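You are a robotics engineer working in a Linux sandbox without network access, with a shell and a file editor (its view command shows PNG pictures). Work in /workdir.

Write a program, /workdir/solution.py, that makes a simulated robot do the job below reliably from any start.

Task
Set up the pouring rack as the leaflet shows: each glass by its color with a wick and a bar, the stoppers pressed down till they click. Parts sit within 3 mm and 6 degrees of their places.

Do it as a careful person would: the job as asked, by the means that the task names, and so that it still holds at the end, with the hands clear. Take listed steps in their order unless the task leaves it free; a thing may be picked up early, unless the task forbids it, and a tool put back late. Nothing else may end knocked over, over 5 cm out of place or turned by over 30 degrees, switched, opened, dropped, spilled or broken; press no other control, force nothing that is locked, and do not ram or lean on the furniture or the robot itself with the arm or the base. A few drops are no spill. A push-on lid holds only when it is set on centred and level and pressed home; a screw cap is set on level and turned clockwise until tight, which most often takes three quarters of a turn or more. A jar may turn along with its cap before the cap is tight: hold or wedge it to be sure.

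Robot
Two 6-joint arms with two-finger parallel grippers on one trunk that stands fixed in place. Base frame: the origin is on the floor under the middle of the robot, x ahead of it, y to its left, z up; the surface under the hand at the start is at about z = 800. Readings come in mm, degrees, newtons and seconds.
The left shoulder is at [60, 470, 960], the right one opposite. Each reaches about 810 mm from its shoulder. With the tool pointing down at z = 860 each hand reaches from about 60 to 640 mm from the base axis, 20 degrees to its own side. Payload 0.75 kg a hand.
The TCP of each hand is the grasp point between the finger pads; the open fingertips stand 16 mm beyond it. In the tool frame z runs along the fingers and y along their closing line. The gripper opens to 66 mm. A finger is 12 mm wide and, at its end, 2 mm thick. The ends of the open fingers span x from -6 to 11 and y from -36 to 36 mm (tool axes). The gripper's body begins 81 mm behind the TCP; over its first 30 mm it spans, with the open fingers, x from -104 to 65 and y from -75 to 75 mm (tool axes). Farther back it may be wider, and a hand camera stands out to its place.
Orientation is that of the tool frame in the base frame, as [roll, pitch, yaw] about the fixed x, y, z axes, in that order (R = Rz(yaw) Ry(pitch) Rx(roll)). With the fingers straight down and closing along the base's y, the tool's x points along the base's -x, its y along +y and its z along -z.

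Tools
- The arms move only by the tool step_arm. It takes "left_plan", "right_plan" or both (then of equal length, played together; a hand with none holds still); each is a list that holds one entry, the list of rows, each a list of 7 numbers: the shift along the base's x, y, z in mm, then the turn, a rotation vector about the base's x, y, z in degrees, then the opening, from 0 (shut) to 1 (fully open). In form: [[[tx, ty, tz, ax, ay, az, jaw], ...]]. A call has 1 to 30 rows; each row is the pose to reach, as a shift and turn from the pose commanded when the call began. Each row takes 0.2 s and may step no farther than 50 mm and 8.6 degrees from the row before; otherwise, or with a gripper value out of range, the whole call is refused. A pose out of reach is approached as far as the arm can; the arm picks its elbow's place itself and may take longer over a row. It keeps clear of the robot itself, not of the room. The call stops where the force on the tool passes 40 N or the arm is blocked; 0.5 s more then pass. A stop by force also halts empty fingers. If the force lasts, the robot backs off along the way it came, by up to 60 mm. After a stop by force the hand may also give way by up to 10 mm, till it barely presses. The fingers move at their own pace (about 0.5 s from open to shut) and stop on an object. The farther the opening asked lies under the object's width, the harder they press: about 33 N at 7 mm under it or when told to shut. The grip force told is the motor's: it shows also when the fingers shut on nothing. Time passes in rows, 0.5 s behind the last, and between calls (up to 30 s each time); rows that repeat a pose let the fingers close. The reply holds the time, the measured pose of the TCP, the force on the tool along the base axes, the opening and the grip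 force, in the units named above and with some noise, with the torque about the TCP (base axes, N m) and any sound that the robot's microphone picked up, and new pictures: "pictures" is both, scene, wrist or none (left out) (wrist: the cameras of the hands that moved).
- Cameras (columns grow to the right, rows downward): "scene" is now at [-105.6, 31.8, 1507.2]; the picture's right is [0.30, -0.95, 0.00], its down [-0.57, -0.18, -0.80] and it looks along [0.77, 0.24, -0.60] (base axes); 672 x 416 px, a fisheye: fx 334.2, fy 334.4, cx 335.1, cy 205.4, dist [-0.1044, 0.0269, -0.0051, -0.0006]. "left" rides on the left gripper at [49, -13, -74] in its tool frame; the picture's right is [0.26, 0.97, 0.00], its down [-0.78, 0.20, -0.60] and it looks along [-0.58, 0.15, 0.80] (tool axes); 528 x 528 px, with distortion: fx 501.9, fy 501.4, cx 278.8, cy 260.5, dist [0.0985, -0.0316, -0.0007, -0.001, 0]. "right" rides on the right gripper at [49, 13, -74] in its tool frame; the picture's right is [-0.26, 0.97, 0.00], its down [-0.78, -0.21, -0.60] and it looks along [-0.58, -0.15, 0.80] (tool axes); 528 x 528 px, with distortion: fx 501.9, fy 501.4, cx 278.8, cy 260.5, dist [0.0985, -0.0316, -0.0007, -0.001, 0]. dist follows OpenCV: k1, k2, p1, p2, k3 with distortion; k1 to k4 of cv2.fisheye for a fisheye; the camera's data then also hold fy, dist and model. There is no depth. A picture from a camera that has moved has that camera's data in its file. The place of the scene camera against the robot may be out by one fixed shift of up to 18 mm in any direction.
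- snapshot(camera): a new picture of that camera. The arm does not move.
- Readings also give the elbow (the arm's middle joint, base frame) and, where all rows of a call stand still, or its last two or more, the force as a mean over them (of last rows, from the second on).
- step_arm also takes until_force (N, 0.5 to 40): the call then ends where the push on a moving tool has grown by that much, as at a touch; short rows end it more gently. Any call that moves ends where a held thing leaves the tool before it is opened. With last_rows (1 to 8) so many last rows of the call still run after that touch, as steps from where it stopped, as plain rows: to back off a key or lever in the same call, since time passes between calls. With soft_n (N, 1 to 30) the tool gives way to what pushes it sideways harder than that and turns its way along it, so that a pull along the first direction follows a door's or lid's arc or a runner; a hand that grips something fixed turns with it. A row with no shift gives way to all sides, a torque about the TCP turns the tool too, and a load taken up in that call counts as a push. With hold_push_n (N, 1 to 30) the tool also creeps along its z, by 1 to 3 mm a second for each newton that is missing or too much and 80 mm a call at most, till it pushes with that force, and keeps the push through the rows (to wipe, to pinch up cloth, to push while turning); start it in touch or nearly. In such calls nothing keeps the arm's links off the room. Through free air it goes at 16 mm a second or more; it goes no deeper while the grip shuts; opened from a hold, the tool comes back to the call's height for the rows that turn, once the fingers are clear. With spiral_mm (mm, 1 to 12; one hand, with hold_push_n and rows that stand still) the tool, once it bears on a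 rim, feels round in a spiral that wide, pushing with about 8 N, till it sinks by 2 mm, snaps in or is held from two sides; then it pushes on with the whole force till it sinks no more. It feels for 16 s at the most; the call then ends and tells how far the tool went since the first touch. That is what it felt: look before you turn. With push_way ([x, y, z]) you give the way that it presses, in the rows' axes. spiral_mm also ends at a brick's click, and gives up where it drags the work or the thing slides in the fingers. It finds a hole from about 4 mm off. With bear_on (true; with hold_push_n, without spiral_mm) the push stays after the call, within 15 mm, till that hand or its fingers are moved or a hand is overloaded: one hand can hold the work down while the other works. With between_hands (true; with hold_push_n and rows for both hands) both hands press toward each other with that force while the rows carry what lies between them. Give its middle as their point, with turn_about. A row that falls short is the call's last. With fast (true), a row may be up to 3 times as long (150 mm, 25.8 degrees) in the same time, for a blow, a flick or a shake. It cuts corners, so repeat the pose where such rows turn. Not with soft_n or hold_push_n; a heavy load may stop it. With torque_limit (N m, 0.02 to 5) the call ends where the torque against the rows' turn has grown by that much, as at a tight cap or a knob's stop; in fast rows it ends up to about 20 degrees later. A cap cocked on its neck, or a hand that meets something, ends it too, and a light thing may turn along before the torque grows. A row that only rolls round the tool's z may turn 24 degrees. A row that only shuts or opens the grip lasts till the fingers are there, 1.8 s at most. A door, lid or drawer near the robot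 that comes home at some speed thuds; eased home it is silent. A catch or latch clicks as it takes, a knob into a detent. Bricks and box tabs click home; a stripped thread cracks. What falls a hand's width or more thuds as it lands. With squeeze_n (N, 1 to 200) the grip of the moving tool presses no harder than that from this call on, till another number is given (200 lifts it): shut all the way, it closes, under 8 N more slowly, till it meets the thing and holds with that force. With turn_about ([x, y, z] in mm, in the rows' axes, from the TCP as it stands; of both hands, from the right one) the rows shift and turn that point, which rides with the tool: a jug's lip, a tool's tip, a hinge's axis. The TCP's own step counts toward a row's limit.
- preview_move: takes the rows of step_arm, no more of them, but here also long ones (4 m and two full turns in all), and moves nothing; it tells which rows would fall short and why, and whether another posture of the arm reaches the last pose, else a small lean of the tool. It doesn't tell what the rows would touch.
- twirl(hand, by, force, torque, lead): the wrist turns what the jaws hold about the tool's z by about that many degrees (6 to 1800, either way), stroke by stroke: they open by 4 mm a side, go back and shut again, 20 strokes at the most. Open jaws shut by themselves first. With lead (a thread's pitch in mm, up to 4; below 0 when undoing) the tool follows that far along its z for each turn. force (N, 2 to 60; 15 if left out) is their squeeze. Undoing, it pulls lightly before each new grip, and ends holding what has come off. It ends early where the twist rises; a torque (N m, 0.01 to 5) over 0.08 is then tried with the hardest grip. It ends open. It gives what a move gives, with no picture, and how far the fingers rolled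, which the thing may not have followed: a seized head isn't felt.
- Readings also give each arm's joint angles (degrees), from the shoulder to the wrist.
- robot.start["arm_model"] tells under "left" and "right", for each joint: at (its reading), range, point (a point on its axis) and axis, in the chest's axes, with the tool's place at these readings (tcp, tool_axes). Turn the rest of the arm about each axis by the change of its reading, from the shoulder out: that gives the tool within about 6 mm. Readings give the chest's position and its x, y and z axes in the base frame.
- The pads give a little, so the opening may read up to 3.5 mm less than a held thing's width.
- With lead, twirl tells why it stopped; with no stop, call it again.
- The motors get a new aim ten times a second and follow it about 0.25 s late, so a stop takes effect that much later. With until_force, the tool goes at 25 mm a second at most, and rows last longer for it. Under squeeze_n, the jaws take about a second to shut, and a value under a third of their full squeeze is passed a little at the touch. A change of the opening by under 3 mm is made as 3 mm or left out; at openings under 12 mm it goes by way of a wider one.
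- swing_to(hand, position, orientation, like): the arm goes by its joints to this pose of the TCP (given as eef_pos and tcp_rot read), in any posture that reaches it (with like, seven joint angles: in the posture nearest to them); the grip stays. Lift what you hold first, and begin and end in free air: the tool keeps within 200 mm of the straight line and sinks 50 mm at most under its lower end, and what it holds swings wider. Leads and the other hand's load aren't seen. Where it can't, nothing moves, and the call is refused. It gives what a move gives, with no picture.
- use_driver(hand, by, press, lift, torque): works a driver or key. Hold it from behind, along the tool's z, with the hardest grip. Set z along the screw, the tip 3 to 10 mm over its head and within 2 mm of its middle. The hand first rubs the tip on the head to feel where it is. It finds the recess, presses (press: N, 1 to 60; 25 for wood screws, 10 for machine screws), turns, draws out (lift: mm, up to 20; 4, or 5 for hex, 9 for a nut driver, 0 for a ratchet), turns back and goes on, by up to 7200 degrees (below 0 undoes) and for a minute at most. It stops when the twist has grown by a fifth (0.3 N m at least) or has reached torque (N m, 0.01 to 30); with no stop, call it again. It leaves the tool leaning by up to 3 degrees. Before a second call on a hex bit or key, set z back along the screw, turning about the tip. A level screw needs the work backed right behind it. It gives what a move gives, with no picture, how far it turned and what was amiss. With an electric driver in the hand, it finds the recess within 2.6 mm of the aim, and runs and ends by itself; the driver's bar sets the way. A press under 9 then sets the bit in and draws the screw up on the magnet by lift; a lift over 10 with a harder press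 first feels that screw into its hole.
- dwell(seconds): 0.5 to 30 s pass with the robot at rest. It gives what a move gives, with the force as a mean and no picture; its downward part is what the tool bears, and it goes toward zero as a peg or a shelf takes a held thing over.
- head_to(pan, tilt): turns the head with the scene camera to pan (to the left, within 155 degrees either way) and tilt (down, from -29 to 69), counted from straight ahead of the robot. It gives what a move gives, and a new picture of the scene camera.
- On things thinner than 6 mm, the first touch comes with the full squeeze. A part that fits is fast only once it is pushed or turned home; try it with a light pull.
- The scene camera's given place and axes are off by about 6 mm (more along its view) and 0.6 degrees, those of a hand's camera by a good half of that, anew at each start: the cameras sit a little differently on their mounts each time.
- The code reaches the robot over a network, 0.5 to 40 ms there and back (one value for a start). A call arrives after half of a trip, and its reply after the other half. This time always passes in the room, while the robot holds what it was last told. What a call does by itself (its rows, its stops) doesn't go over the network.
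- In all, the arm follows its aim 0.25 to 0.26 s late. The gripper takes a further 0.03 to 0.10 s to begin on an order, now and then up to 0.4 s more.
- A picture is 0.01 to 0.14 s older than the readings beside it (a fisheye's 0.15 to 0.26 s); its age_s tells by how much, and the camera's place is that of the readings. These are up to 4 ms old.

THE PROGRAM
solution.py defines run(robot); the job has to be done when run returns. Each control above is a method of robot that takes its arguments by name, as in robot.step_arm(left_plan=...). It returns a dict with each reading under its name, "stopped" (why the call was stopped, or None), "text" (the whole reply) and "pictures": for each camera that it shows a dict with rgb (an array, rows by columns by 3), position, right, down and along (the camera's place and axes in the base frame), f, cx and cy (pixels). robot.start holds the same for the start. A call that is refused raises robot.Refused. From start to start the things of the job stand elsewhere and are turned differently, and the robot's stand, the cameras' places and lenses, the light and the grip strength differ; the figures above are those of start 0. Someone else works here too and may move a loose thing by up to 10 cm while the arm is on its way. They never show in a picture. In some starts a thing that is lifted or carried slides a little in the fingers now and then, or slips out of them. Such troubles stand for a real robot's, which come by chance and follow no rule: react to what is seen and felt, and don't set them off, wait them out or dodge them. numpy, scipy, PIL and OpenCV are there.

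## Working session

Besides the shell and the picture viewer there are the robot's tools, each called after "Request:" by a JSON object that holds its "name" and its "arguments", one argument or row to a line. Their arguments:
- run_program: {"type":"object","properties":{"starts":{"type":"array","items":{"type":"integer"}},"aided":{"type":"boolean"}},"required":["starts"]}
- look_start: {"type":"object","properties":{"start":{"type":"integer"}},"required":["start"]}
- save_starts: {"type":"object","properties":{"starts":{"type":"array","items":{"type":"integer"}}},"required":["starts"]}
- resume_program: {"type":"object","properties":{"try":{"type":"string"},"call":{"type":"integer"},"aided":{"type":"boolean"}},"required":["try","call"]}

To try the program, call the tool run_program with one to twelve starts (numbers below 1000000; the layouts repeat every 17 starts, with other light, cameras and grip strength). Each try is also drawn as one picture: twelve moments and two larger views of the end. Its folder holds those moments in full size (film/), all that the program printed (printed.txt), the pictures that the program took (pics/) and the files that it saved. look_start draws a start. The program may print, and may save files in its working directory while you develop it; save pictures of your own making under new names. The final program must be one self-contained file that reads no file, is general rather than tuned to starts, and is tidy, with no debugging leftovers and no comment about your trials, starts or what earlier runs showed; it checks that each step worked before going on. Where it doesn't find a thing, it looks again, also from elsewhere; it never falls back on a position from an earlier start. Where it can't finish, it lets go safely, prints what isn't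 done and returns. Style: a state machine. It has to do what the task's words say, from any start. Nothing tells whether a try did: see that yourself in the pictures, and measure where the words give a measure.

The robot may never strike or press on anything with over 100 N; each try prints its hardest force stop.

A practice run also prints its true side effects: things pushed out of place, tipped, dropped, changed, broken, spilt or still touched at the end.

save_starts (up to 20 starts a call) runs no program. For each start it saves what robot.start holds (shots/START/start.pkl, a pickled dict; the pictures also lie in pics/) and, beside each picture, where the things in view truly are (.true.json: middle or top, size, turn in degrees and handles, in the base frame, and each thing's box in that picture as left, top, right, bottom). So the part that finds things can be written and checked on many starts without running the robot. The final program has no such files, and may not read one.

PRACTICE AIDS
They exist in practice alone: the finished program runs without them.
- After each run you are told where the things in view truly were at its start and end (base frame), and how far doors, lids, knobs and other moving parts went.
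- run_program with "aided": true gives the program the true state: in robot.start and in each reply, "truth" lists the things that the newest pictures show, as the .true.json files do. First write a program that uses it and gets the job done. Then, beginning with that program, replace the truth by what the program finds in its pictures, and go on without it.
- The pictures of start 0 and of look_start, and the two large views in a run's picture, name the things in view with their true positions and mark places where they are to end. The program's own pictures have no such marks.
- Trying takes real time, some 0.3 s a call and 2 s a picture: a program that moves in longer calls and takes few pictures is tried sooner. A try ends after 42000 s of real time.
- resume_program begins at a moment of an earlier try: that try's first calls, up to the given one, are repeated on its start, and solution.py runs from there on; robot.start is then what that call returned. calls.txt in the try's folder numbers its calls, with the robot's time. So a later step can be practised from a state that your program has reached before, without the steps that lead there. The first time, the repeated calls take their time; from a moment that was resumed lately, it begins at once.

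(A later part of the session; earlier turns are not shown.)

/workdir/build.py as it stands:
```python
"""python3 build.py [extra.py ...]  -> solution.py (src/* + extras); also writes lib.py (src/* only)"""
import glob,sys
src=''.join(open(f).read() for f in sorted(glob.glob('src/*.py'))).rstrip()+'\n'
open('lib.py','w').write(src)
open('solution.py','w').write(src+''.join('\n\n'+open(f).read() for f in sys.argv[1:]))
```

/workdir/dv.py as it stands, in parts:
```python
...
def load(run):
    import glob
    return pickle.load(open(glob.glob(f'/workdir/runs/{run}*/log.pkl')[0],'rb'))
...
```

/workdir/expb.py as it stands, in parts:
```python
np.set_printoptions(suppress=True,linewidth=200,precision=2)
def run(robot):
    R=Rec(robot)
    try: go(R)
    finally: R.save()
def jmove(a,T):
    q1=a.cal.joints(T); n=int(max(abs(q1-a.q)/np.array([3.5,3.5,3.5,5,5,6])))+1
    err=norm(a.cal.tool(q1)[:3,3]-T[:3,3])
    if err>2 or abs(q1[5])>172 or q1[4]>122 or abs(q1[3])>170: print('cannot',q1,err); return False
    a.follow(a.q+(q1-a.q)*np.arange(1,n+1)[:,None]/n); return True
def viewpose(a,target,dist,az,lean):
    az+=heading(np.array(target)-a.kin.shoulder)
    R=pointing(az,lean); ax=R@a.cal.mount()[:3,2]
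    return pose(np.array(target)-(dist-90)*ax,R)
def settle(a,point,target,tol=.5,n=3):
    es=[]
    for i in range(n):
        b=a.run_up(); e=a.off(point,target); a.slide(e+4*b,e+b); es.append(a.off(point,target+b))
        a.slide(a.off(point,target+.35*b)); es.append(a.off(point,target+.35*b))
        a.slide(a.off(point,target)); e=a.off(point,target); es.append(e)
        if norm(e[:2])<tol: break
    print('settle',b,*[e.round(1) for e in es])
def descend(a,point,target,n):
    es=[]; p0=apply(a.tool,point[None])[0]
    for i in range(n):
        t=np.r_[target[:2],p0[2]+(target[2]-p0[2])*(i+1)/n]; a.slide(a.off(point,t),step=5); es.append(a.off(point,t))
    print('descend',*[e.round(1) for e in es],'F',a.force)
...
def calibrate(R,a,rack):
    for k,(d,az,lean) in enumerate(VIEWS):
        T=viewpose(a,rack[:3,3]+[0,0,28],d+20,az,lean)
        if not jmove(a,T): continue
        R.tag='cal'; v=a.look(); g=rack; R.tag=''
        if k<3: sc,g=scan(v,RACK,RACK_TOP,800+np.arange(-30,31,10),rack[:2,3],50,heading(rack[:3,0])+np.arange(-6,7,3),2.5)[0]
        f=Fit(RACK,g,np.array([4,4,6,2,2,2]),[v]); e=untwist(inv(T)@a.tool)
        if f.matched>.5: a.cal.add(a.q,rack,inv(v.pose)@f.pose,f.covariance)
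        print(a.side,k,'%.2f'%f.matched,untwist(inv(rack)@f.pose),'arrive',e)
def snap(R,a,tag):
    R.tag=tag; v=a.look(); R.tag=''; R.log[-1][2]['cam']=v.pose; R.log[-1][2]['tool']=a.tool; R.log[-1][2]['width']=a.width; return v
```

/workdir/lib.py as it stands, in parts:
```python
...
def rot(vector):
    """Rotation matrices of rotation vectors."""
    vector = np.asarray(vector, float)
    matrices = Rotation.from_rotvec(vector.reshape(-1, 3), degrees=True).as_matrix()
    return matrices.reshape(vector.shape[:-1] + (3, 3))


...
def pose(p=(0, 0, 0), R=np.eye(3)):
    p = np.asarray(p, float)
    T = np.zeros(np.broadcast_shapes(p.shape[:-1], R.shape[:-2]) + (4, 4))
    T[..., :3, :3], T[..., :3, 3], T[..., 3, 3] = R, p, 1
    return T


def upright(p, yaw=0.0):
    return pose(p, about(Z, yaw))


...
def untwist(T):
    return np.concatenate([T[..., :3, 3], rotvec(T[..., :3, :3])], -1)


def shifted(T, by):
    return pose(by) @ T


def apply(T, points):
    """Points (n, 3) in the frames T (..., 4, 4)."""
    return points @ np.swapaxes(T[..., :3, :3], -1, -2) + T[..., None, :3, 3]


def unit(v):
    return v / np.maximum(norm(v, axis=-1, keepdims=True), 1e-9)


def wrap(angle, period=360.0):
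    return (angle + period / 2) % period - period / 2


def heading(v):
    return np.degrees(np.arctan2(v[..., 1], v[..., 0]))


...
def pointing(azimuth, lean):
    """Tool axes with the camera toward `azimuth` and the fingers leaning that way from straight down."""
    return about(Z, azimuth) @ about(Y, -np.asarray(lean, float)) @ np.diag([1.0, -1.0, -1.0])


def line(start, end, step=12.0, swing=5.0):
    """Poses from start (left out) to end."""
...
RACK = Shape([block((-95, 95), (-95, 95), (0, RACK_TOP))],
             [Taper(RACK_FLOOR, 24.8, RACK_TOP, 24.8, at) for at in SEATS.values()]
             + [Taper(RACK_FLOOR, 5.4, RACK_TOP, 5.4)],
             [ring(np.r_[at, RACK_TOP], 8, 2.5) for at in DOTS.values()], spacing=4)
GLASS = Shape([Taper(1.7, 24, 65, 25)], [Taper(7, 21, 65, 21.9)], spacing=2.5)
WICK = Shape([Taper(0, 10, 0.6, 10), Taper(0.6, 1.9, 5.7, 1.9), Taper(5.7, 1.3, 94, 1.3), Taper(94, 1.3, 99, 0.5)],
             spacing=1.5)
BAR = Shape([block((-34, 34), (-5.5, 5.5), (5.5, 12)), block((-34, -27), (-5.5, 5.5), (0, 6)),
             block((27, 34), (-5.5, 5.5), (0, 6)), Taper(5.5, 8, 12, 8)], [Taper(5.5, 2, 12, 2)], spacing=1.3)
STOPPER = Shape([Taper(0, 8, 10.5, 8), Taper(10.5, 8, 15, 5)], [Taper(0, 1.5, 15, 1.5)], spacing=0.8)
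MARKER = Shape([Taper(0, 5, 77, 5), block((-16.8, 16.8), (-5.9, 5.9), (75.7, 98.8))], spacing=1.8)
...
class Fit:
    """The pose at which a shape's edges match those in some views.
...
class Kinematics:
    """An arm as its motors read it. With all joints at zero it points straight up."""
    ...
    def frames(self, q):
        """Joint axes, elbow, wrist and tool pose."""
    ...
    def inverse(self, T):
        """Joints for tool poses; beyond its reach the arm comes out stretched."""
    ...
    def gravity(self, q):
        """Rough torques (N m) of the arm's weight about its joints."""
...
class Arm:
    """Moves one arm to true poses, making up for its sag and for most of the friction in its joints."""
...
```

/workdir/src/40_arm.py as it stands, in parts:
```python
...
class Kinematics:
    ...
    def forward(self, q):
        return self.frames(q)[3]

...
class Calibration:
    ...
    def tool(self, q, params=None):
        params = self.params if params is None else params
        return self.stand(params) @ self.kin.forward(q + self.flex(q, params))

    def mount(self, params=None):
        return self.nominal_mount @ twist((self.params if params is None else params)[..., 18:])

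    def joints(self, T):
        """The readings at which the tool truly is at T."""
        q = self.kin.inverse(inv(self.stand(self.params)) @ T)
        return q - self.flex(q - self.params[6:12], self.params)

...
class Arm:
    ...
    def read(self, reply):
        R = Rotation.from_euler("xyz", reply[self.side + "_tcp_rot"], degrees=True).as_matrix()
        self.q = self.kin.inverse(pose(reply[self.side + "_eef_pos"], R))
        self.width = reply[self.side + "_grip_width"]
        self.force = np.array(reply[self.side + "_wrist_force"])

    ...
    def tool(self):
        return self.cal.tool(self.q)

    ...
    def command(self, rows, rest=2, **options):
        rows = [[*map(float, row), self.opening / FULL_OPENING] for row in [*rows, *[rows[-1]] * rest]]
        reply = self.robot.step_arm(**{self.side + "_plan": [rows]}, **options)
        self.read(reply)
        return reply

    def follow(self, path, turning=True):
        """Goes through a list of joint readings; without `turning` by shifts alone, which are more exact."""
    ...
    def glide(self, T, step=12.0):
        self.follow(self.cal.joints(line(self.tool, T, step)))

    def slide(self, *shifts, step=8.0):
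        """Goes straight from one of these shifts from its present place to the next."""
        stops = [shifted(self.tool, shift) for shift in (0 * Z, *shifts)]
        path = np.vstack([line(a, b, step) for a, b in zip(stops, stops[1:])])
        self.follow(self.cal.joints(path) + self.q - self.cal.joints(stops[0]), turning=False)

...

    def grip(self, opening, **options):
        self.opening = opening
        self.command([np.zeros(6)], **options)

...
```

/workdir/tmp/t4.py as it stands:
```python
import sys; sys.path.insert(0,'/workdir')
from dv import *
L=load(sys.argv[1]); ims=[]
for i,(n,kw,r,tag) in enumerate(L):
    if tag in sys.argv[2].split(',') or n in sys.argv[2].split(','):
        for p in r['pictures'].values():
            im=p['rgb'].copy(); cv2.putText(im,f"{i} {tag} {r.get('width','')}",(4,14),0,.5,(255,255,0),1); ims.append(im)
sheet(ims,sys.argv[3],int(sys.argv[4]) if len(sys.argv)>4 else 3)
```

View /workdir/tmp/m.png

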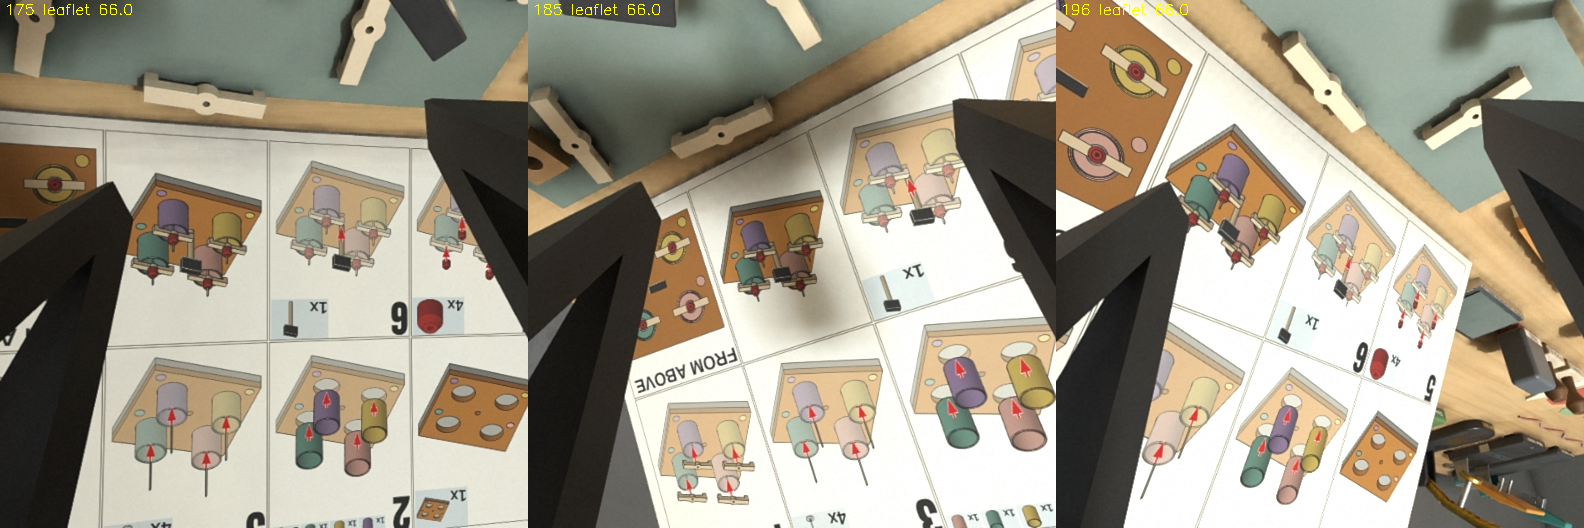

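```bash
cd /workdir && cat > tmp/f1.py <<'E'
import sys; sys.path.insert(0,'/workdir')
from dv import *
def series(run,side):
    L=load(run); st=L[0][2]; kin=Kinematics(st['arm_model'][side],np.array(st['chest position']))
    out=[]; q0=None
    for i,(n,kw,r,tag) in enumerate(L):
        if side+'_eef_pos' not in r: continue
        T=pose(r[side+'_eef_pos'],Rotation.from_euler('xyz',r[side+'_tcp_rot'],degrees=True).as_matrix()); q=kin.inverse(T)
        ax,el,wr,_=kin.frames(q); piv=np.array([kin.shoulder,kin.shoulder,el,wr,wr,wr])
        F=np.array(r.get(side+'_mean force',r[side+'_wrist_force'])); M=np.array(r[side+'_wrist_torque'])
        tau=(ax*(np.cross(T[:3,3]-piv,F)/1000+M)).sum(1)
        if n=='step_arm' and side+'_plan' in kw and q0 is not None:
            rows=np.array(kw[side+'_plan'][0]); C=pose(T0[:3,3]+rows[:,:3],rot(rows[:,3:6])@T0[:3,:3]); qc=kin.inverse(C)
            out.append(dict(i=i,q=q,dq=q-q0,dc=qc[-1]-q0,tau=tau,dtau=tau-tau0,g=kin.gravity(q),dg=kin.gravity(q)-kin.gravity(q0),turn=abs(rows[:,3:6]).max(),n=len(rows),stopped=r['stopped'],F=F))
        q0,T0,tau0=q,T,tau
    return out
if __name__=='__main__':
    for d in series(sys.argv[1],sys.argv[2]):
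        if int(sys.argv[3])<=d['i']<=int(sys.argv[4]): print(d['i'],'dc',d['dc'].round(2),'dq',d['dq'].round(2),'tau',d['tau'].round(2),'g',d['g'][1:3].round(1))
E
python3 tmp/f1.py 010 left 28 110
```

```text
28 dc [ 13.21  22.64 -33.89   1.    21.26  73.38] dq [ 13.55  23.89 -35.79  -0.5   22.85  73.93] tau [-0.12  0.47  1.72 -0.08  1.25 -0.07] g [7.1 3.2]
30 dc [-14.32  12.86 -28.33  26.53  16.18  21.35] dq [-13.85  14.09 -30.7   25.79  17.13  22.62] tau [ 0.86  0.8   1.71 -0.05  1.8  -0.05] g [7.9 3. ]
32 dc [ -0.65 -23.43  45.81   2.75 -49.38  36.78] dq [  0.02 -22.72  46.14   1.2  -50.03  37.76] tau [-0.41  0.22 -1.53  0.14 -1.18 -0.02] g [6.5 3.3]
34 dc [  6.41  24.27 -37.33 -17.79  27.93  12.12] dq [  5.9   22.26 -35.13 -17.63  27.14  11.39] tau [ 0.34  0.96  2.17 -0.04  1.86 -0.1 ] g [8.  3.2]
36 dc [   4.23   -9.31   16.68  -19.11  -15.38 -118.8 ] dq [   3.87   -5.81   12.14  -17.45  -11.28 -119.43] tau [ 0.29 -0.07 -1.95  0.08 -1.79  0.06] g [7.8 3.4]
37 dc [   4.65   -8.43   18.64  -22.78  -17.5  -114.54] dq [   3.96   -6.49   13.45  -17.82  -11.82 -119.76] tau [ 0.95 -0.05 -1.92  0.03 -1.56  0.07] g [7.3 3.3]
38 dc [  1.15  -1.22   2.94  -5.05  -2.34 -22.59] dq [  0.66  -1.44   3.03  -3.57  -2.57 -23.94] tau [ 0.35  0.38 -1.48 -0.07 -1.26  0.07] g [7.2 3.2]
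40 dc [-16.5   12.45 -26.49  27.99  38.19  65.56] dq [-15.04  13.7  -31.27  25.38  42.77  65.96] tau [ 0.11  0.87  2.05  0.06  1.82 -0.05] g [7.9 3.1]
42 dc [  2.95 -30.91  67.38   7.42 -63.94  48.93] dq [  2.71 -30.22  66.96   5.91 -63.07  50.36] tau [ 0.34  0.54 -1.02  0.01 -0.69 -0.09] g [5.5 3. ]
43 dc [ 0.09 -1.44  3.36  0.56 -3.19  2.23] dq [ 0.27 -1.65  3.55  0.05 -3.32  3.28] tau [-0.14  0.21 -1.3  -0.02 -0.74 -0.02] g [5.3 2.9]
45 dc [0. 0. 0. 0. 0. 0.] dq [ 0.03 -0.03  0.03 -0.13  0.    0.04] tau [-0.17  0.32 -1.17 -0.07 -0.69 -0.04] g [5.3 2.9]
46 dc [  0.03  -8.74 -11.33  -0.74  19.77   0.58] dq [  0.13  -8.2  -11.27  -0.49  19.47   0.59] tau [-0.21  1.06  0.7  -0.12  0.01 -0.05] g [5.  3.4]
47 dc [ 25.98  11.32 -17.67  -0.95  32.44   3.06] dq [ 25.68  10.03 -17.5   -0.77  32.52   2.71] tau [ 0.21  0.3   1.48  0.08  0.9  -0.06] g [5.8 3.2]
48 dc [ 0.13  2.13  6.34 -0.16 -8.2   0.09] dq [ 0.18  2.15  5.4  -0.39 -7.94  0.02] tau [-0.14 -0.61 -0.49 -0.03  0.   -0.03] g [5.9 3.1]
50 dc [-0.45  2.1   5.16  0.53 -6.88 -0.36] dq [ 0.02  1.86  5.1   0.24 -6.76  0.05] tau [-0.02 -0.59 -0.41 -0.06  0.05 -0.05] g [5.9 3. ]
52 dc [0. 0. 0. 0. 0. 0.] dq [-0.   -0.02  0.09  0.   -0.07 -0.01] tau [ 0.04 -0.71 -0.6  -0.03 -0.06 -0.04] g [5.9 3. ]
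53 dc [-0.16  1.1   1.85  0.02 -2.95 -0.21] dq [-0.01  1.08  2.09  0.02 -3.07  0.03] tau [ 0.16 -0.72 -0.47  0.09  0.05  0.06] g [5.9 2.9]
54 dc [-0.16  1.47  1.07  0.02 -2.54 -0.21] dq [-0.4   1.53  0.98  0.35 -2.4  -0.39] tau [ 0.12 -0.57 -0.47  0.09 -0.02  0.06] g [6.  2.9]
55 dc [ 0.2   1.53  1.21  0.04 -2.74  0.13] dq [-0.    1.71  0.87  0.03 -2.38  0.03] tau [ 0.12 -0.82 -0.71  0.05 -0.1   0.02] g [6.1 2.8]
56 dc [0. 0. 0. 0. 0. 0.] dq [ 0.04 -0.01  0.02 -0.11 -0.01  0.09] tau [-0.06 -1.51 -1.13  0.1  -0.09 -0.  ] g [6.1 2.8]
57 dc [0. 0. 0. 0. 0. 0.] dq [ 0.    0.01  0.01  0.   -0.02 -0.  ] tau [-0.16 -1.99 -1.3   0.08 -0.03 -0.01] g [6.1 2.8]
58 dc [ 0.   -3.41 -2.35 -0.06  5.76  0.14] dq [-0.02 -2.08 -1.42 -0.04  5.51 -0.1 ] tau [ 0.01  1.36  0.69 -0.02 -0.2  -0.04] g [6.  2.9]
59 dc [ 0.01 -5.06 -6.47 -0.04 11.53  0.17] dq [ 0.06 -4.51 -7.06 -0.08 11.47  0.21] tau [-0.07  1.34  0.73 -0.01 -0.22 -0.07] g [5.8 3.1]
61 dc [ 0.   -1.92 -5.81 -0.01  7.73  0.08] dq [-0.01 -1.45 -6.54  0.17  7.99  0.04] tau [-0.    1.27  0.68 -0.03 -0.25  0.01] g [5.8 3.2]
62 dc [-24.73  17.8  -27.02  -0.1    8.5    2.06] dq [-24.74  16.81 -26.77  -0.37   8.02   2.01] tau [-0.27  1.25  2.24 -0.18  1.45 -0.02] g [7.2 3.2]
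63 dc [  0.48   1.6   12.9    0.46 -14.01   0.  ] dq [  0.36   0.98  12.89   0.52 -13.99   0.15] tau [-0.12 -0.19 -0.18 -0.1  -0.01 -0.06] g [7.2 3.2]
65 dc [-0.55  1.35  3.05  0.01 -4.39 -0.66] dq [-0.53  1.3   2.96  0.01 -4.24 -0.74] tau [-0.22 -0.43 -0.35 -0.15 -0.06 -0.05] g [7.2 3.1]
66 dc [ 0.2   0.16  1.04  0.01 -1.2   0.17] dq [ 0.17  0.24  1.14  0.01 -1.38  0.13] tau [-0.08 -0.44 -0.32 -0.12 -0.02 -0.09] g [7.2 3.1]
67 dc [ 0.12  0.12  0.15  0.   -0.27  0.11] dq [ 0.11  0.03  0.23  0.   -0.26  0.1 ] tau [-0.3  -0.42 -0.37 -0.17 -0.08 -0.07] g [7.2 3.1]
69 dc [-0.1   0.69 -0.66 -0.   -0.03 -0.1 ] dq [-0.01  0.63 -0.06  0.02 -0.17 -0.02] tau [-0.03  0.17  0.97 -0.06  0.73 -0.07] g [7.3 3.1]
70 dc [ 0.03  0.49  0.67  0.01 -1.16  0.  ] dq [ 0.01  0.41  0.27 -0.01 -1.07 -0.02] tau [-0.11 -0.21 -0.13 -0.11  0.04 -0.06] g [7.3 3.1]
71 dc [ 0.03  0.05  1.03  0.01 -1.09 -0.  ] dq [ 0.04  0.14  0.91  0.01 -1.16  0.11] tau [-0.39 -1.14 -1.03 -0.26 -0.26 -0.05] g [7.3 3.1]
72 dc [0. 0. 0. 0. 0. 0.] dq [ 0.02 -0.02  0.12 -0.11 -0.3  -0.06] tau [ 0.03 -0.11 -0.58 -0.01 -0.38 -0.02] g [7.3 3.1]
73 dc [ 0.01 -4.11 -4.75 -0.05  8.86  0.23] dq [ 0.02 -2.45 -4.44  0.03  9.09  0.13] tau [-0.15  1.28  0.56 -0.1  -0.22 -0.03] g [7.2 3.1]
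75 dc [0. 0. 0. 0. 0. 0.] dq [ 0.01 -0.07  0.03 -0.   -0.07  0.  ] tau [-0.05  1.04  0.34 -0.08 -0.29 -0.06] g [7.2 3.1]
76 dc [  0.03  -1.58 -11.8   -0.03  14.25   0.09] dq [  0.03  -1.51 -13.48   0.09  15.08   0.31] tau [-0.21  0.63  1.07 -0.17  0.6  -0.05] g [7.1 3.2]
77 dc [  8.48 -19.4   30.52  -0.95 -13.31  -2.19] dq [  8.39 -19.09  29.92  -0.91 -13.07  -2.04] tau [-0.21 -0.1  -1.56 -0.07 -1.13  0.03] g [5.5 3.2]
78 dc [ 0.03  1.93  2.9   0.62 -3.47  0.71] dq [ 0.13  0.55  2.85  0.53 -3.11  0.5 ] tau [-0.26 -0.56 -0.48 -0.17 -0.01 -0.06] g [5.6 3.2]
80 dc [-0.67  2.35  5.23 -0.2  -7.7  -1.05] dq [-0.46  2.41  5.22  0.03 -7.73 -0.62] tau [ 0.12 -0.76 -0.61  0.08 -0.02  0.04] g [5.7 3.1]
82 dc [0. 0. 0. 0. 0. 0.] dq [-0.    0.01  0.09 -0.   -0.09 -0.3 ] tau [ 0.14 -0.74 -0.57  0.09 -0.02  0.06] g [5.7 3. ]
83 dc [ 0.13  0.42  1.65  0.02 -2.07  0.08] dq [-0.03  0.22  1.89  0.01 -2.22 -0.08] tau [ 0.05 -0.71 -0.5   0.05  0.02  0.07] g [5.7 3. ]
84 dc [ 0.18  0.9   0.96  0.02 -1.87  0.14] dq [ 0.02  0.99  0.78  0.01 -1.77 -0.02] tau [-0.02 -0.62 -0.52  0.02 -0.03  0.03] g [5.7 3. ]
85 dc [ 0.12  0.75  1.22  0.02 -1.97  0.07] dq [ 0.1   0.75  1.21  0.02 -1.96  0.05] tau [-0.07 -0.62 -0.52 -0.07 -0.03 -0.02] g [5.7 2.9]
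86 dc [0. 0. 0. 0. 0. 0.] dq [ 0.04 -0.01  0.09  0.11 -0.19 -0.01] tau [-0.13 -1.6  -1.25 -0.09 -0.07 -0.02] g [5.7 2.9]
87 dc [0. 0. 0. 0. 0. 0.] dq [ 0.02 -0.    0.    0.   -0.    0.02] tau [ 0.05 -2.28 -1.72 -0.03 -0.07 -0.05] g [5.7 2.9]
88 dc [ 0.01 -2.98 -2.96 -0.05  5.94  0.15] dq [ 0.   -1.73 -2.18 -0.05  5.72 -0.06] tau [ 0.05  0.95  0.51 -0.01 -0.16 -0.02] g [5.6 3. ]
89 dc [ 0.01 -3.85 -8.27 -0.04 12.12  0.07] dq [-0.01 -3.16 -9.04  0.04 12.3   0.25] tau [-0.06  1.03  0.57 -0.   -0.19 -0.03] g [5.5 3.2]
91 dc [ 0.   -0.71 -3.71 -0.01  4.42  0.03] dq [ 0.04 -0.63 -4.18 -0.01  4.61  0.15] tau [ 0.06  0.95  0.54  0.   -0.15 -0.06] g [5.5 3.2]
92 dc [ -8.31  19.5  -28.87  -0.54   7.97   1.81] dq [ -8.05  18.43 -28.21  -1.     7.47   1.41] tau [-0.07  0.6   1.55 -0.04  1.21 -0.1 ] g [7.  3.2]
93 dc [ 0.01 -1.56  5.29  0.87 -4.88  0.36] dq [-0.03 -0.39  5.08  0.99 -5.03  0.17] tau [ 0.09 -0.2  -1.86 -0.02 -1.59 -0.08] g [7.  3.2]
95 dc [-0.05  2.4   4.9  -0.66 -5.71  0.17] dq [ 0.02  0.87  5.08 -0.49 -5.74  0.33] tau [ 0.02 -0.89 -0.75 -0.   -0.17 -0.04] g [7.1 3.2]
96 dc [ 0.03  0.06  5.08  0.01 -5.13 -0.04] dq [-0.29 -0.19  5.1  -0.1  -5.1   0.16] tau [-0.19 -0.68 -0.4  -0.06  0.05 -0.07] g [7.  3.2]
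97 dc [ 0.3   0.31  0.96  0.   -1.28  0.28] dq [ 0.31  0.34  1.06  0.01 -1.3   0.29] tau [-0.15 -0.79 -0.61 -0.05 -0.08 -0.06] g [7.1 3.2]
98 dc [ 0.07  0.26  0.01  0.   -0.27  0.07] dq [ 0.01  0.2   0.09  0.   -0.29  0.  ] tau [-0.17 -0.78 -0.43 -0.13  0.07 -0.1 ] g [7.1 3.2]
99 dc [-0.18 -0.42 -0.96 -0.    1.38 -0.17] dq [-0.07 -0.65 -0.5  -0.1   1.16 -0.14] tau [-0.08 -0.68 -0.51 -0.07 -0.06 -0.09] g [7.  3.2]
100 dc [ 0.11  0.56  0.08  0.   -0.65  0.11] dq [ 0.12  0.77  0.04  0.01 -0.52  0.12] tau [-0.1  -0.39  0.21 -0.03  0.42 -0.05] g [7.1 3.2]
101 dc [ 0.07  0.27 -0.77 -0.    0.5   0.07] dq [-0.01  0.28 -0.32  0.01  0.34 -0.01] tau [ 0.05  0.38  1.59  0.04  1.13 -0.04] g [7.1 3.2]
102 dc [-0.18 -0.14 -0.76 -0.    0.9  -0.17] dq [-0.15 -0.17 -1.6  -0.03  1.17 -0.13] tau [ 0.12 -0.84 -0.62  0.01 -0.06 -0.1 ] g [7.1 3.2]
103 dc [ 0.14 -1.71  2.    0.   -0.3   0.14] dq [ 0.06 -0.13  1.98  0.07 -0.45  0.15] tau [ 0.04 -0.18 -1.76  0.04 -1.36 -0.04] g [7.1 3.2]
104 dc [ 0.13  2.96 -3.17  0.    0.21  0.13] dq [ 0.2   1.44 -2.02 -0.03 -0.02  0.1 ] tau [-0.25  0.53  1.75 -0.13  1.28 -0.05] g [7.2 3.2]
106 dc [-0.24 -1.46  1.6  -0.   -0.13 -0.24] dq [-0.02 -0.03  0.56  0.02 -0.13 -0.02] tau [-0.18 -0.18 -1.59 -0.05 -1.22 -0.01] g [7.2 3.2]
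107 dc [-0.1   1.62  0.22  0.   -1.83 -0.12] dq [ 0.02  0.2   0.13 -0.05 -1.53  0.12] tau [ 0.03 -1.5  -1.03  0.05 -0.1   0.03] g [7.2 3.2]
108 dc [0. 0. 0. 0. 0. 0.] dq [-0.01 -0.06  0.1  -0.11 -0.24 -0.09] tau [-0.11 -0.18 -0.36 -0.02 -0.22 -0.01] g [7.2 3.2]
109 dc [ 0.02 -2.9  -6.69 -0.01  9.59  0.1 ] dq [ 0.02 -1.59 -5.46  0.1   9.25  0.09] tau [-0.13  1.1   0.41 -0.07 -0.27 -0.01] g [7.1 3.2]
110 dc [0. 0. 0. 0. 0. 0.] dq [ 0.01 -0.06  0.02 -0.   -0.06  0.01] tau [-0.14  0.88  0.09 -0.1  -0.36 -0.02] g [7.1 3.2]
```

```bash
cd /workdir && sed -n '1,6p;72,80p' runs/010_start13/calls.txt | cut -c1-200; grep -A22 '^start 13' tmp/truth_all.txt | head -22
```

```text
1 3.8 s step_arm
2 7.3 s step_arm
3 8.5 s head_to
4 12.2 s step_arm
5 12.2 s snapshot
6 16.4 s step_arm
72 133.3 s step_arm
73 135.5 s step_arm
74 135.5 s snapshot
75 136.7 s step_arm
76 138.6 s step_arm
77 141.4 s step_arm
78 142.7 s step_arm
79 142.7 s snapshot
80 144.5 s step_arm
start 13
    pink votive glass [447.0, 127.0, 841.0] [50.0, 50.0, 65.0] -15.0 0 [808.0, 873.0]
    pouring rack [357.0, -19.0, 814.0] [190.0, 190.0, 28.0] -92.0 0 [800.0, 828.0]
    purple votive glass [398.0, 349.0, 841.0] [50.0, 50.0, 65.0] 139.0 0 [808.0, 873.0]
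    scent marker [384.0, -490.0, 849.0] [34.0, 12.0, 99.0] 79.0 0 [800.0, 899.0]
    teal votive glass [437.0, 435.0, 837.0] [50.0, 50.0, 65.0] 97.0 16 [799.0, 876.0]
    votive wick [311.0, 373.0, 857.0] [20.0, 20.0, 99.0] -89.0 0 [808.0, 907.0]
    votive wick [312.0, 295.0, 857.0] [20.0, 20.0, 99.0] -89.0 0 [808.0, 907.0]
    votive wick [314.0, 217.0, 857.0] [20.0, 20.0, 99.0] -89.0 0 [808.0, 907.0]
    votive wick [316.0, 139.0, 857.0] [20.0, 20.0, 99.0] -89.0 0 [808.0, 907.0]
    wick bar [427.0, -312.0, 814.0] [68.0, 16.0, 12.0] -1.0 0 [808.0, 820.0]
    wick bar [428.0, -394.0, 814.0] [68.0, 16.0, 12.0] 156.0 0 [808.0, 820.0]
    wick bar [447.0, -239.0, 814.0] [68.0, 16.0, 12.0] 158.0 0 [808.0, 820.0]
    wick bar [457.0, -177.0, 814.0] [68.0, 16.0, 12.0] -3.0 0 [808.0, 820.0]
    wick stopper [267.0, -399.0, 807.0] [16.0, 16.0, 15.0] 106.0 90 [797.0, 818.0]
    wick stopper [290.0, -329.0, 815.0] [16.0, 16.0, 15.0] 65.0 0 [808.0, 823.0]
    yellow votive glass [409.0, 219.0, 841.0] [50.0, 50.0, 65.0] -89.0 0 [808.0, 873.0]
start 14
    pink votive glass [454.0, 146.0, 841.0] [50.0, 50.0, 65.0] -89.0 0 [808.0, 873.0]
    pouring rack [405.0, -25.0, 814.0] [190.0, 190.0, 28.0] 7.0 0 [800.0, 828.0]
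    purple votive glass [452.0, 302.0, 841.0] [50.0, 50.0, 65.0] -89.0 0 [808.0, 873.0]
    scent marker [423.0, -223.0, 857.0] [34.0, 12.0, 99.0] 98.0 0 [808.0, 907.0]
```

```bash
cd /workdir && python3 - <<'E'
import re
s=open('src/40_arm.py').read()
a=s.index('    def slide(self'); b=s.index('    def grip(self')
s=s[:a]+'''    def slide(self, *shifts, onward=False):
        """Goes straight from one of these shifts from its present place to the next.

        With `onward`, no main joint turns back, as friction would make it stick while the others go on.
        """
        stops = [shifted(self.tool, shift) for shift in (0 * Z, *shifts)]
        path = np.vstack([line(a, b, 8) for a, b in zip(stops, stops[1:])])
        path = self.cal.joints(path) + self.q - self.cal.joints(stops[0])
        if onward:
            path[:, :3] = np.maximum(path[:, :3], self.q[:3])
        self.follow(path, turning=False)

    def off(self, point, target):
        """The way from a point of the tool frame to a target."""
        return target - apply(self.tool, point[None])[0]

    def way_down(self, slope):
        """Per mm of height, whence the tool comes down with all its main joints turning forward."""
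        axes, elbow, wrist, _ = self.kin.frames(self.q)
        waist, shoulder, fore = unit(np.cross(axes[:3], wrist - [self.kin.shoulder, self.kin.shoulder, elbow]))
        return (shoulder + fore) / (shoulder + fore)[2] - slope * waist

    def close_in(self, point, target, heights=(24, 13, 6, 2.5, 0), slope=0.22):
        """Brings a point of the tool frame down on a target, and tells how far it is still off."""
        way = self.way_down(slope)
        self.slide(*(self.off(point, target + height * way) for height in heights[:2]))
        trace = [self.off(point, target + heights[1] * way)]
        for height in heights[2:]:
            self.slide(self.off(point, target + height * way), onward=True)
            trace.append(self.off(point, target + height * way))
        print("close_in", way.round(2), *[e.round(1) for e in trace])
        return self.off(point, target)

'''+s[b:]
open('src/40_arm.py','w').write(s)
E
cat > rec.py <<'E'
import pickle,glob
class Rec:
    """dev: records all replies; replays those of an earlier run up to a call"""
    def __init__(s,robot,replay=None):
        s.robot=robot; s.start=robot.start; s.Refused=robot.Refused; s.tag=''; s.old=[]
        if replay:
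            s.old=pickle.load(open(glob.glob(f'/workdir/runs/{replay[0]}*/log.pkl')[0],'rb'))[:replay[1]+1]; s.start=s.old[0][2]
        s.log=[('start',{},dict(s.start),'')]
    def __getattr__(s,name):
        def call(**kw):
            if len(s.log)<len(s.old):
                n,_,r,_=s.old[len(s.log)]; assert n==name,(len(s.log),n,name)
            else: r=getattr(s.robot,name)(**kw)
            s.log.append((name,kw,dict(r),s.tag)); return r
        return call
    def save(s): pickle.dump(s.log,open('log.pkl','wb'))
np.set_printoptions(suppress=True,linewidth=200,precision=2)
E
python3 - <<'E'
s=open('/workdir/expb.py').read()
s=s.replace("R=Rec(robot)","R=Rec(robot,REPLAY)").replace("np.set_printoptions(suppress=True,linewidth=200,precision=2)\n","")
a=s.index('def settle'); b=s.index('def descend')
s=s[:a]+s[b:]
s=s.replace("a.slide(a.off(point,t),step=5)","a.slide(a.off(point,t),onward=True)")
s=s.replace("        print(a.side,k,'%.2f'%f.matched,untwist(inv(rack)@f.pose),'arrive',e)\n","")
open('/workdir/expb.py','w').write(s)
E
cat > exp.py <<'E'
REPLAY=None
O=np.zeros(3)
def over(a,T,z=1000):
    if a.tool[2,3]<z-20: a.glide(shifted(a.tool,[0,0,z-a.tool[2,3]]),20)
    assert jmove(a,shifted(T,[0,0,max(0,z-T[2,3])]))
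def pick(R,a,shape,P,point,az,lean,opening,name,up=45):
    G=pose(point,pointing(az,lean))@pose([-1.5,0,-8]); 
    a.grip(66); over(a,P@G); a.glide(shifted(P@G,[0,0,up+40]),20); v1=snap(R,a,name)
    f=Fit(shape,P,np.array([3,3,2,.3,.3,3 if shape in(BAR,MARKER) else 0]),[v1]); P=f.pose
    a.glide(shifted(P@G,[0,0,up])); v2=snap(R,a,name)
    f=Fit(shape,P,np.array([2,2,2,.3,.3,2 if shape in(BAR,MARKER) else 0]),[v1,v2]); P=f.pose; print(len(R.log),name,untwist(P),'%.2f'%f.matched)
    a.grip(opening); a.close_in(O,(P@G)[:3,3],(up-5,20,8,0),.12); T=a.tool; a.grip(0); print('width',a.width,'moved',untwist(inv(T)@a.tool),'F',a.force)
    H=inv(a.tool)@P; a.slide([0,0,25]); a.glide(shifted(a.tool,[0,0,70])); v=snap(R,a,name+'held')
    f=Fit(shape,a.tool@H,np.array([1.5,1.5,1.5,2,2,2 if shape in(BAR,MARKER) else 0]),[v]); H2=inv(a.tool)@f.pose
    print('in hand',untwist(inv(H)@H2),'%.2f %d'%(f.matched,f.count),np.sqrt(np.diag(f.covariance)),'w',a.width); return H2,G
def ok(a,T):
    q=a.cal.joints(T); return (q[...,2]>30)&(q[...,2]<150)&(abs(q[...,3])<130)&(q[...,4]<115)&(q[...,4]>20)&(abs(q[...,5])<165),q
def show(R,a,b,H,name):
    over(a,a.tool,1050)
    Rs=Rotation.random(20000,random_state=1).as_matrix(); c=np.array([380,-40,1080.]); n=-Rs[:,:,2]
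    T=pose(c,Rs)@inv(H); good,q=ok(a,T); good&=(n[:,1]>.7)&(n[:,2]>.1)&(T[:,1,2]>.4)
    k=np.flatnonzero(good)[abs(q[good]-a.q).max(1).argmin()]; jmove(a,T[k]); n=n[k]
    Rb=Rotation.random(20000,random_state=2).as_matrix(); ax=Rb@b.cal.mount()[:3,2]; Tb=pose(c-55*ax,Rb); good,q=ok(b,Tb)
    for lo,hi in((.97,1),(.8,.85)):
        g=good&(-ax@n>lo)&(-ax@n<hi)&(Rb[:,1,2]<-.2); k=np.flatnonzero(g)[abs(q[g]-b.q).max(1).argmin()]
        jmove(b,shifted(Tb[k],[0,90,0])); b.glide(Tb[k]); snap(R,b,name+'under'); b.glide(shifted(Tb[k],[0,90,0]))
def thread(R,r,shape,H,goal,W,things,name,under):
    T=goal@inv(H); over(r,T); r.glide(shifted(T,[25,0,75])); vs=[snap(R,r,name+'over')]
    r.glide(shifted(T,[-10,-22,70])); vs.append(snap(R,r,name+'over'))
    f=Fit(shape,r.tool@H,np.array([1.5,1.5,1.5,2,2,2*(shape is BAR)]),vs[-1:]); print(len(R.log),'slip',untwist(inv(r.tool@H)@f.pose)); H=inv(r.tool)@f.pose
    f=Fit(WICK,W,np.array([1.5,1.5,1.5,.6,.6,0]),vs,things); print('wick by right',untwist(inv(W)@f.pose),f.matched,f.count); W=f.pose
    tip=apply(W,np.array([[0,0,99.]]))[0]; hole=apply(H,np.array([[0,0,under]]))[0]
    r.close_in(hole,tip+1*Z,(28,14,6,2.5,0)); snap(R,r,name+'over')
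    descend(r,hole,tip-8*Z,2); snap(R,r,name+'in'); return hole,tip,W
def go(R):
    tr=R.start['truth']; get=lambda n:[t for t in tr if t['name']==n]
    t=get('pouring rack')[0]; rack=upright([*t['centre'][:2],800],t['yaw']+90)
    l,r=Arm(R,'left'),Arm(R,'right')
    park={'left':pose([230,430,1100],pointing(180,0)),'right':pose([230,-430,1100],pointing(180,0))}
    jmove(l,park['left']); jmove(r,park['right'])
    R.head_to(pan=0,tilt=48)
    calibrate(R,r,rack); jmove(r,park['right']); calibrate(R,l,rack)
    at=lambda t,yaw=0:upright([*t['centre'][:2],t['foot_top_z'][0]],yaw)
    seat=rack@pose([-48,48,16])
    P=at(get('yellow votive glass')[0]); H,G=pick(R,l,GLASS,P,[0,0,48],heading(P[:3,3]-l.kin.shoulder)+180,0,66,'glass',50)
    goal=seat@upright(O,heading(seat[:3,3]-l.kin.shoulder)-heading(P[:3,3]-l.kin.shoulder)); T=goal@inv(H)
    over(l,T); l.glide(shifted(T,[0,0,50])); l.close_in(H[:3,3],goal[:3,3]+13*Z)
    descend(l,H[:3,3],goal[:3,3]+.5*Z,2); l.grip(66); l.slide(45*Z); v=snap(R,l,'glassput'); f=Fit(GLASS,seat,np.array([2,2,3,1,1,0]),[v],[(RACK,rack)]); print('glass put',untwist(inv(seat)@f.pose),f.matched)
    P=at(min(get('votive wick'),key=lambda t:t['centre'][1])); H,G=pick(R,l,WICK,P,[0,0,88],heading(P[:3,3]-l.kin.shoulder)+180,0,30,'wick',35)
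    goal=seat@upright([0,0,7],heading(seat[:3,3]-l.kin.shoulder)-heading(P[:3,3]-l.kin.shoulder)); T=goal@inv(H)
    over(l,T,1020); l.glide(shifted(T,[0,0,80])); snap(R,l,'wickover'); l.glide(shifted(T,[0,0,40])); l.close_in(H[:3,3],goal[:3,3]+1*Z); snap(R,l,'wickover')
    l.grip(30); l.slide(45*Z); l.grip(66); vs=[snap(R,l,'wickput')]
    jmove(l,viewpose(l,seat[:3,3]+70*Z,170,110,0)); vs.append(snap(R,l,'wickput'))
    f=Fit(WICK,goal,np.array([2,2,3,2,2,0]),vs,[(GLASS,seat)]); print(len(R.log),'wick put',untwist(inv(goal)@f.pose),f.matched); W=f.pose
    jmove(l,park['left'])
    t=min(get('wick bar'),key=lambda t:abs(t['centre'][1]+239)); P=at(t,wrap(t['yaw'],180))
    H,G=pick(R,r,BAR,P,[-27,0,9],0,35,26,'bar'); show(R,r,l,H,'bar'); jmove(l,park['left'])
    goal=seat@upright([0,0,59.5],90); hole,tip,W=thread(R,r,BAR,H,goal,W,[(GLASS,seat)],'bar',5.5)
    descend(r,hole,np.r_[seat[:2,3],seat[2,3]+65.5],3); r.grip(26); r.slide(60*Z); r.grip(66); v=snap(R,r,'barput')
    f=Fit(BAR,goal,np.array([2,2,3,2,2,3]),[v]); print(len(R.log),'bar put',untwist(inv(goal)@f.pose),f.matched); B=f.pose
    t=[t for t in get('wick stopper') if t['tilt']<10][0]; P=at(t)
    H,G=pick(R,r,STOPPER,P,[0,0,8],70,35,32,'stopper'); show(R,r,l,H,'stopper'); jmove(l,park['left'])
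    goal=upright(B[:3,3]+12*Z,20); hole,tip,W=thread(R,r,STOPPER,H,goal,W,[(GLASS,seat),(BAR,B)],'stop',0)
    descend(r,hole,goal[:3,3]+5*Z,2); print(len(R.log))
    for i in range(16):
        rep=r.command([[0,0,-2.5,0,0,0]]); print(i,r.off(hole,goal[:3,3]),r.force,rep['stopped'],{k:v for k,v in rep.items() if 'sound' in k or 'hear' in k})
        if 'click' in rep['text']: print(rep['text'][:300]); break
    snap(R,r,'stopin'); r.command([[0,0,2*i,0,0,0]]); r.grip(32); r.slide(50*Z); snap(R,r,'stopput')
E
python3 build.py rec.py expb.py exp.py
```

```text
(no output)
```

Request:
{"name": "run_program", "arguments": {
  "starts": [13],
  "aided": true
}}

```text
start 13: the program ran to its end; ended at 354 s after 214 calls; force stops 0; side effects: none; picture: runs/011_start13/film.png
truly, at the start (base frame, mm): pouring rack middle [357.0, -19.0, 814.0], turned -92.0 degrees; pink votive glass middle [447.0, 127.0, 841.0], turned -15.0 degrees; votive wick middle [311.0, 373.0, 857.0], turned -89.0 degrees; wick bar middle [457.0, -177.0, 814.0], turned -3.0 degrees; teal votive glass middle [437.0, 435.0, 837.0], turned 97.0 degrees; votive wick middle [312.0, 295.0, 857.0], turned -89.0 degrees; wick bar middle [447.0, -239.0, 814.0], turned 158.0 degrees; yellow votive glass middle [409.0, 219.0, 841.0], turned -89.0 degrees; votive wick middle [314.0, 217.0, 857.0], turned -89.0 degrees; wick bar middle [427.0, -312.0, 814.0], turned -1.0 degrees; purple votive glass middle [398.0, 349.0, 841.0], turned 139.0 degrees; votive wick middle [316.0, 139.0, 857.0], turned -89.0 degrees; wick bar middle [428.0, -394.0, 814.0], turned 156.0 degrees; scent marker middle [384.0, -490.0, 849.0], turned 79.0 degrees; wick stopper middle [290.0, -329.0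, 815.0], turned 65.0 degrees; wick stopper middle [267.0, -399.0, 807.0], turned 106.0 degrees
truly, at the end (base frame, mm): pouring rack middle [357.0, -19.0, 814.0], turned -92.0 degrees; pink votive glass middle [447.0, 127.0, 841.0], turned -15.0 degrees; votive wick middle [311.0, 373.0, 857.0], turned -89.0 degrees; wick bar middle [458.0, -176.0, 814.0], turned -3.0 degrees; teal votive glass middle [437.0, 435.0, 837.0], turned 97.0 degrees; votive wick middle [312.0, 295.0, 857.0], turned -89.0 degrees; wick bar middle [308.0, 31.0, 882.0], turned -108.0 degrees; yellow votive glass middle [312.0, 31.0, 849.0], turned -112.0 degrees; votive wick middle [314.0, 217.0, 857.0], turned -89.0 degrees; wick bar middle [427.0, -311.0, 814.0], turned 0.0 degrees; purple votive glass middle [398.0, 349.0, 841.0], turned 139.0 degrees; votive wick middle [310.0, 31.0, 872.0], turned -148.0 degrees; wick bar middle [429.0, -393.0, 814.0], turned 156.0 degrees; scent marker middle [384.0, -490.0, 849.0], turned 79.0 degrees; wick stopper middle [296.0, 39.0, 889.0], turned 61.0 degrees; wick stopper middle [315.0, -437.0, 815.0], turned -37.0 degrees
idth 1.2 moved [-0.18  0.24  0.4  -0.   -0.   -0.  ] F [ 0.5 -0.7  4.5]
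in hand [ 2.05 -0.48  1.29  0.48  0.55  0.  ] 0.92 163 [0.19 0.14 0.78 0.71 1.04 0.  ] w 1.6
close_in [-0.26  0.01  1.  ] [ 1.3 -0.3 -0.4] [0.6 0.6 0.1] [-0.2  0.5  0.2] [-0.5  0.1 -0.1]
103 wick put [ 0.3   1.31 -0.1   0.1  -0.22  0.  ] 0.7911764705882353
111 bar [ 448.75 -238.29  807.49    0.39   -0.13  -21.7 ] 0.88
close_in [0.27 0.13 1.  ] [-0.3 -0.6 -2. ] [-0.9  1.2  0.4] [-0.9 -0.5 -0.3]
width 10.1 moved [ 0.09  0.4   0.03 -0.    0.21  0.17] F [1.  1.1 4.3]
in hand [-1.37  1.09  0.01 -0.54 -0.57  0.96] 0.85 77 [0.34 0.11 0.4  0.67 1.46 0.33] w 10.1
137 slip [ 0.02 -0.24  0.02  0.5  -0.07 -0.33]
wick by right [-0.08 -0.14 -0.3   0.08  0.13 -0.  ] 0.5817694369973191 217
close_in [ 0.18 -0.12  1.  ] [-0.9 -3.2 -3.1] [-0.4  0.1 -0.4] [ 0.1  0.3 -0.8] [0.8 0.1 1.4]
descend [ 0.5 -0.6  0.2] [ 1.5 -1.1  0.5] F [0.5 0.4 1. ]
descend [ 2.7 -1.1 -0.1] [ 2.7 -2.3 -0.5] [ 2.6 -3.9 -4.7] F [ 0.4 -1.3  5.9]
152 bar put [-0.32  2.27 -1.71  4.07 -0.71 -9.53] 0.8947368421052632
159 stopper [ 292.2  -327.37  807.9     0.14    0.02    0.  ] 0.84
close_in [ 0.3  -0.07  1.  ] [-2.3 -1.1 -1.4] [-0.   0.2  0.4] [-1.  -0.2 -1.6]
width 12.5 moved [-0.58 -0.8   0.65  0.25 -0.   -0.08] F [ 0.5 -0.1  2.8]
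in hand [ 0.08  0.06 -1.44  0.25 -0.96 -0.  ] 0.71 50 [0.19 0.2  0.62 0.67 0.78 0.  ] w 12.5
184 slip [-0.11  0.25 -0.52  0.39 -0.34  0.  ]
wick by right [-1.23  1.18  0.33 -0.21 -0.58  0.  ] 0.5333333333333333 32
close_in [ 0.17 -0.15  1.  ] [-0.7 -2.3 -3.9] [ 0.1 -0.1  1. ] [-0.1 -0.   0. ] [ 0.1  0.  -0.1]
descend [ 1.8 -1.4 -0.2] [ 1.1 -3.1 -4.6] F [0.9 0.6 5.1]
descend [  0.3  -7.4 -13.3] [ -2.1 -11.9 -26. ] F [ 1.9  0.9 25.8]
194
0 [ -2.06 -12.1  -30.65] [ 0.7  1.6 25.9] None {}
1 [ -2.2  -12.26 -30.47] [ 1.1 -0.5 25.5] None {}
2 [ 4.37 -5.32  0.62] [ 2.8  3.9 12.5] None {}
3 [ 4.68 -5.98  0.98] [ 1.1  2.8 14.2] None {}
4 [ 4.58 -6.33  1.06] [ 1.1 -0.5 16.2] None {}
5 [ 3.98 -7.25  1.21] [ 0.  -1.8 19.5] None {}
6 [ 3.85 -7.85  1.08] [-0.1 -2.1 19.5] None {}
7 [ 3.26 -9.    1.02] [ 0.  -2.8 20.8] None {}
8 [ 2.76 -9.58  1.03] [-0.3 -3.1 21.2] None {}
9 [  2.42 -10.18   1.11] [-2.3 -3.6 23.4] None {}
10 [  2.19 -10.83   0.95] [-1.7 -4.3 25. ] None {}
11 [  2.21 -11.36   0.98] [-2.3 -5.  26. ] None {}
12 [  2.17 -12.08   1.1 ] [-3.3 -6.6 26.7] None {}
13 [  1.78 -13.13   0.92] [-4.1 -6.5 28.5] None {}
14 [  1.52 -13.58   1.02] [-4.3 -9.  29.7] None {}
15 [  1.23 -14.31   1.15] [-4.3 -7.4 30.1] None {}
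```

```bash
cd /workdir && head -14 runs/011_start13/printed.txt; python3 tmp/t4.py 011 barunder,stopperunder,barheld,stopperheld tmp/m.png 3; python3 tmp/t4.py 011 barover,barin,barput,stopover,stopin,stopput tmp/m2.png 4
```

```text
cannot [ 52.26  56.86  10.85  26.13 110.33  93.23] 6.587481419026891
cannot [-57.08  57.48  11.   -20.58 111.91 -96.  ] 41.34203640224927
cannot [-60.91  59.63  11.13   0.4  125.18  -2.2 ] 1.227021568563731
52 glass [407.59 219.48 808.17  -0.02  -0.05  -0.  ] 0.97
close_in [-0.06 -0.11  1.  ] [-0.2 -0.3  0.4] [0.8 0.6 0.1] [ 0.3 -0.8 -0.5]
width 48.0 moved [-0.16  0.12  0.2   0.    0.   -0.1 ] F [-1.2 -0.8  4.8]
in hand [ 1.38  0.28  0.02 -0.37  0.15 -0.  ] 0.95 168 [0.05 0.05 0.06 0.06 0.05 0.  ] w 48.0
close_in [-0.22 -0.06  1.  ] [ 0.7 -1.1  2.4] [ 0.7  0.4 -0.5] [ 0.8  0.4 -0.4] [-0.6 -0.4  0.2]
descend [-0.9  0.4 -0.9] [-0.6  0.7 -0.8] F [ 1.2 -2.2  1.5]
glass put [ 0.33  0.75 -0.2  -0.02  0.06  0.  ] 0.9661016949152542
79 wick [314.9  138.4  806.9    0.06  -0.16   0.  ] 0.83
close_in [-0.11 -0.05  1.  ] [ 0.2  2.3 -0.9] [ 2.   0.5 -0. ] [-0.8  0.7 -0.6]
width 1.2 moved [-0.18  0.24  0.4  -0.   -0.   -0.  ] F [ 0.5 -0.7  4.5]
in hand [ 2.05 -0.48  1.29  0.48  0.55  0.  ] 0.92 163 [0.19 0.14 0.78 0.71 1.04 0.  ] w 1.6
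```

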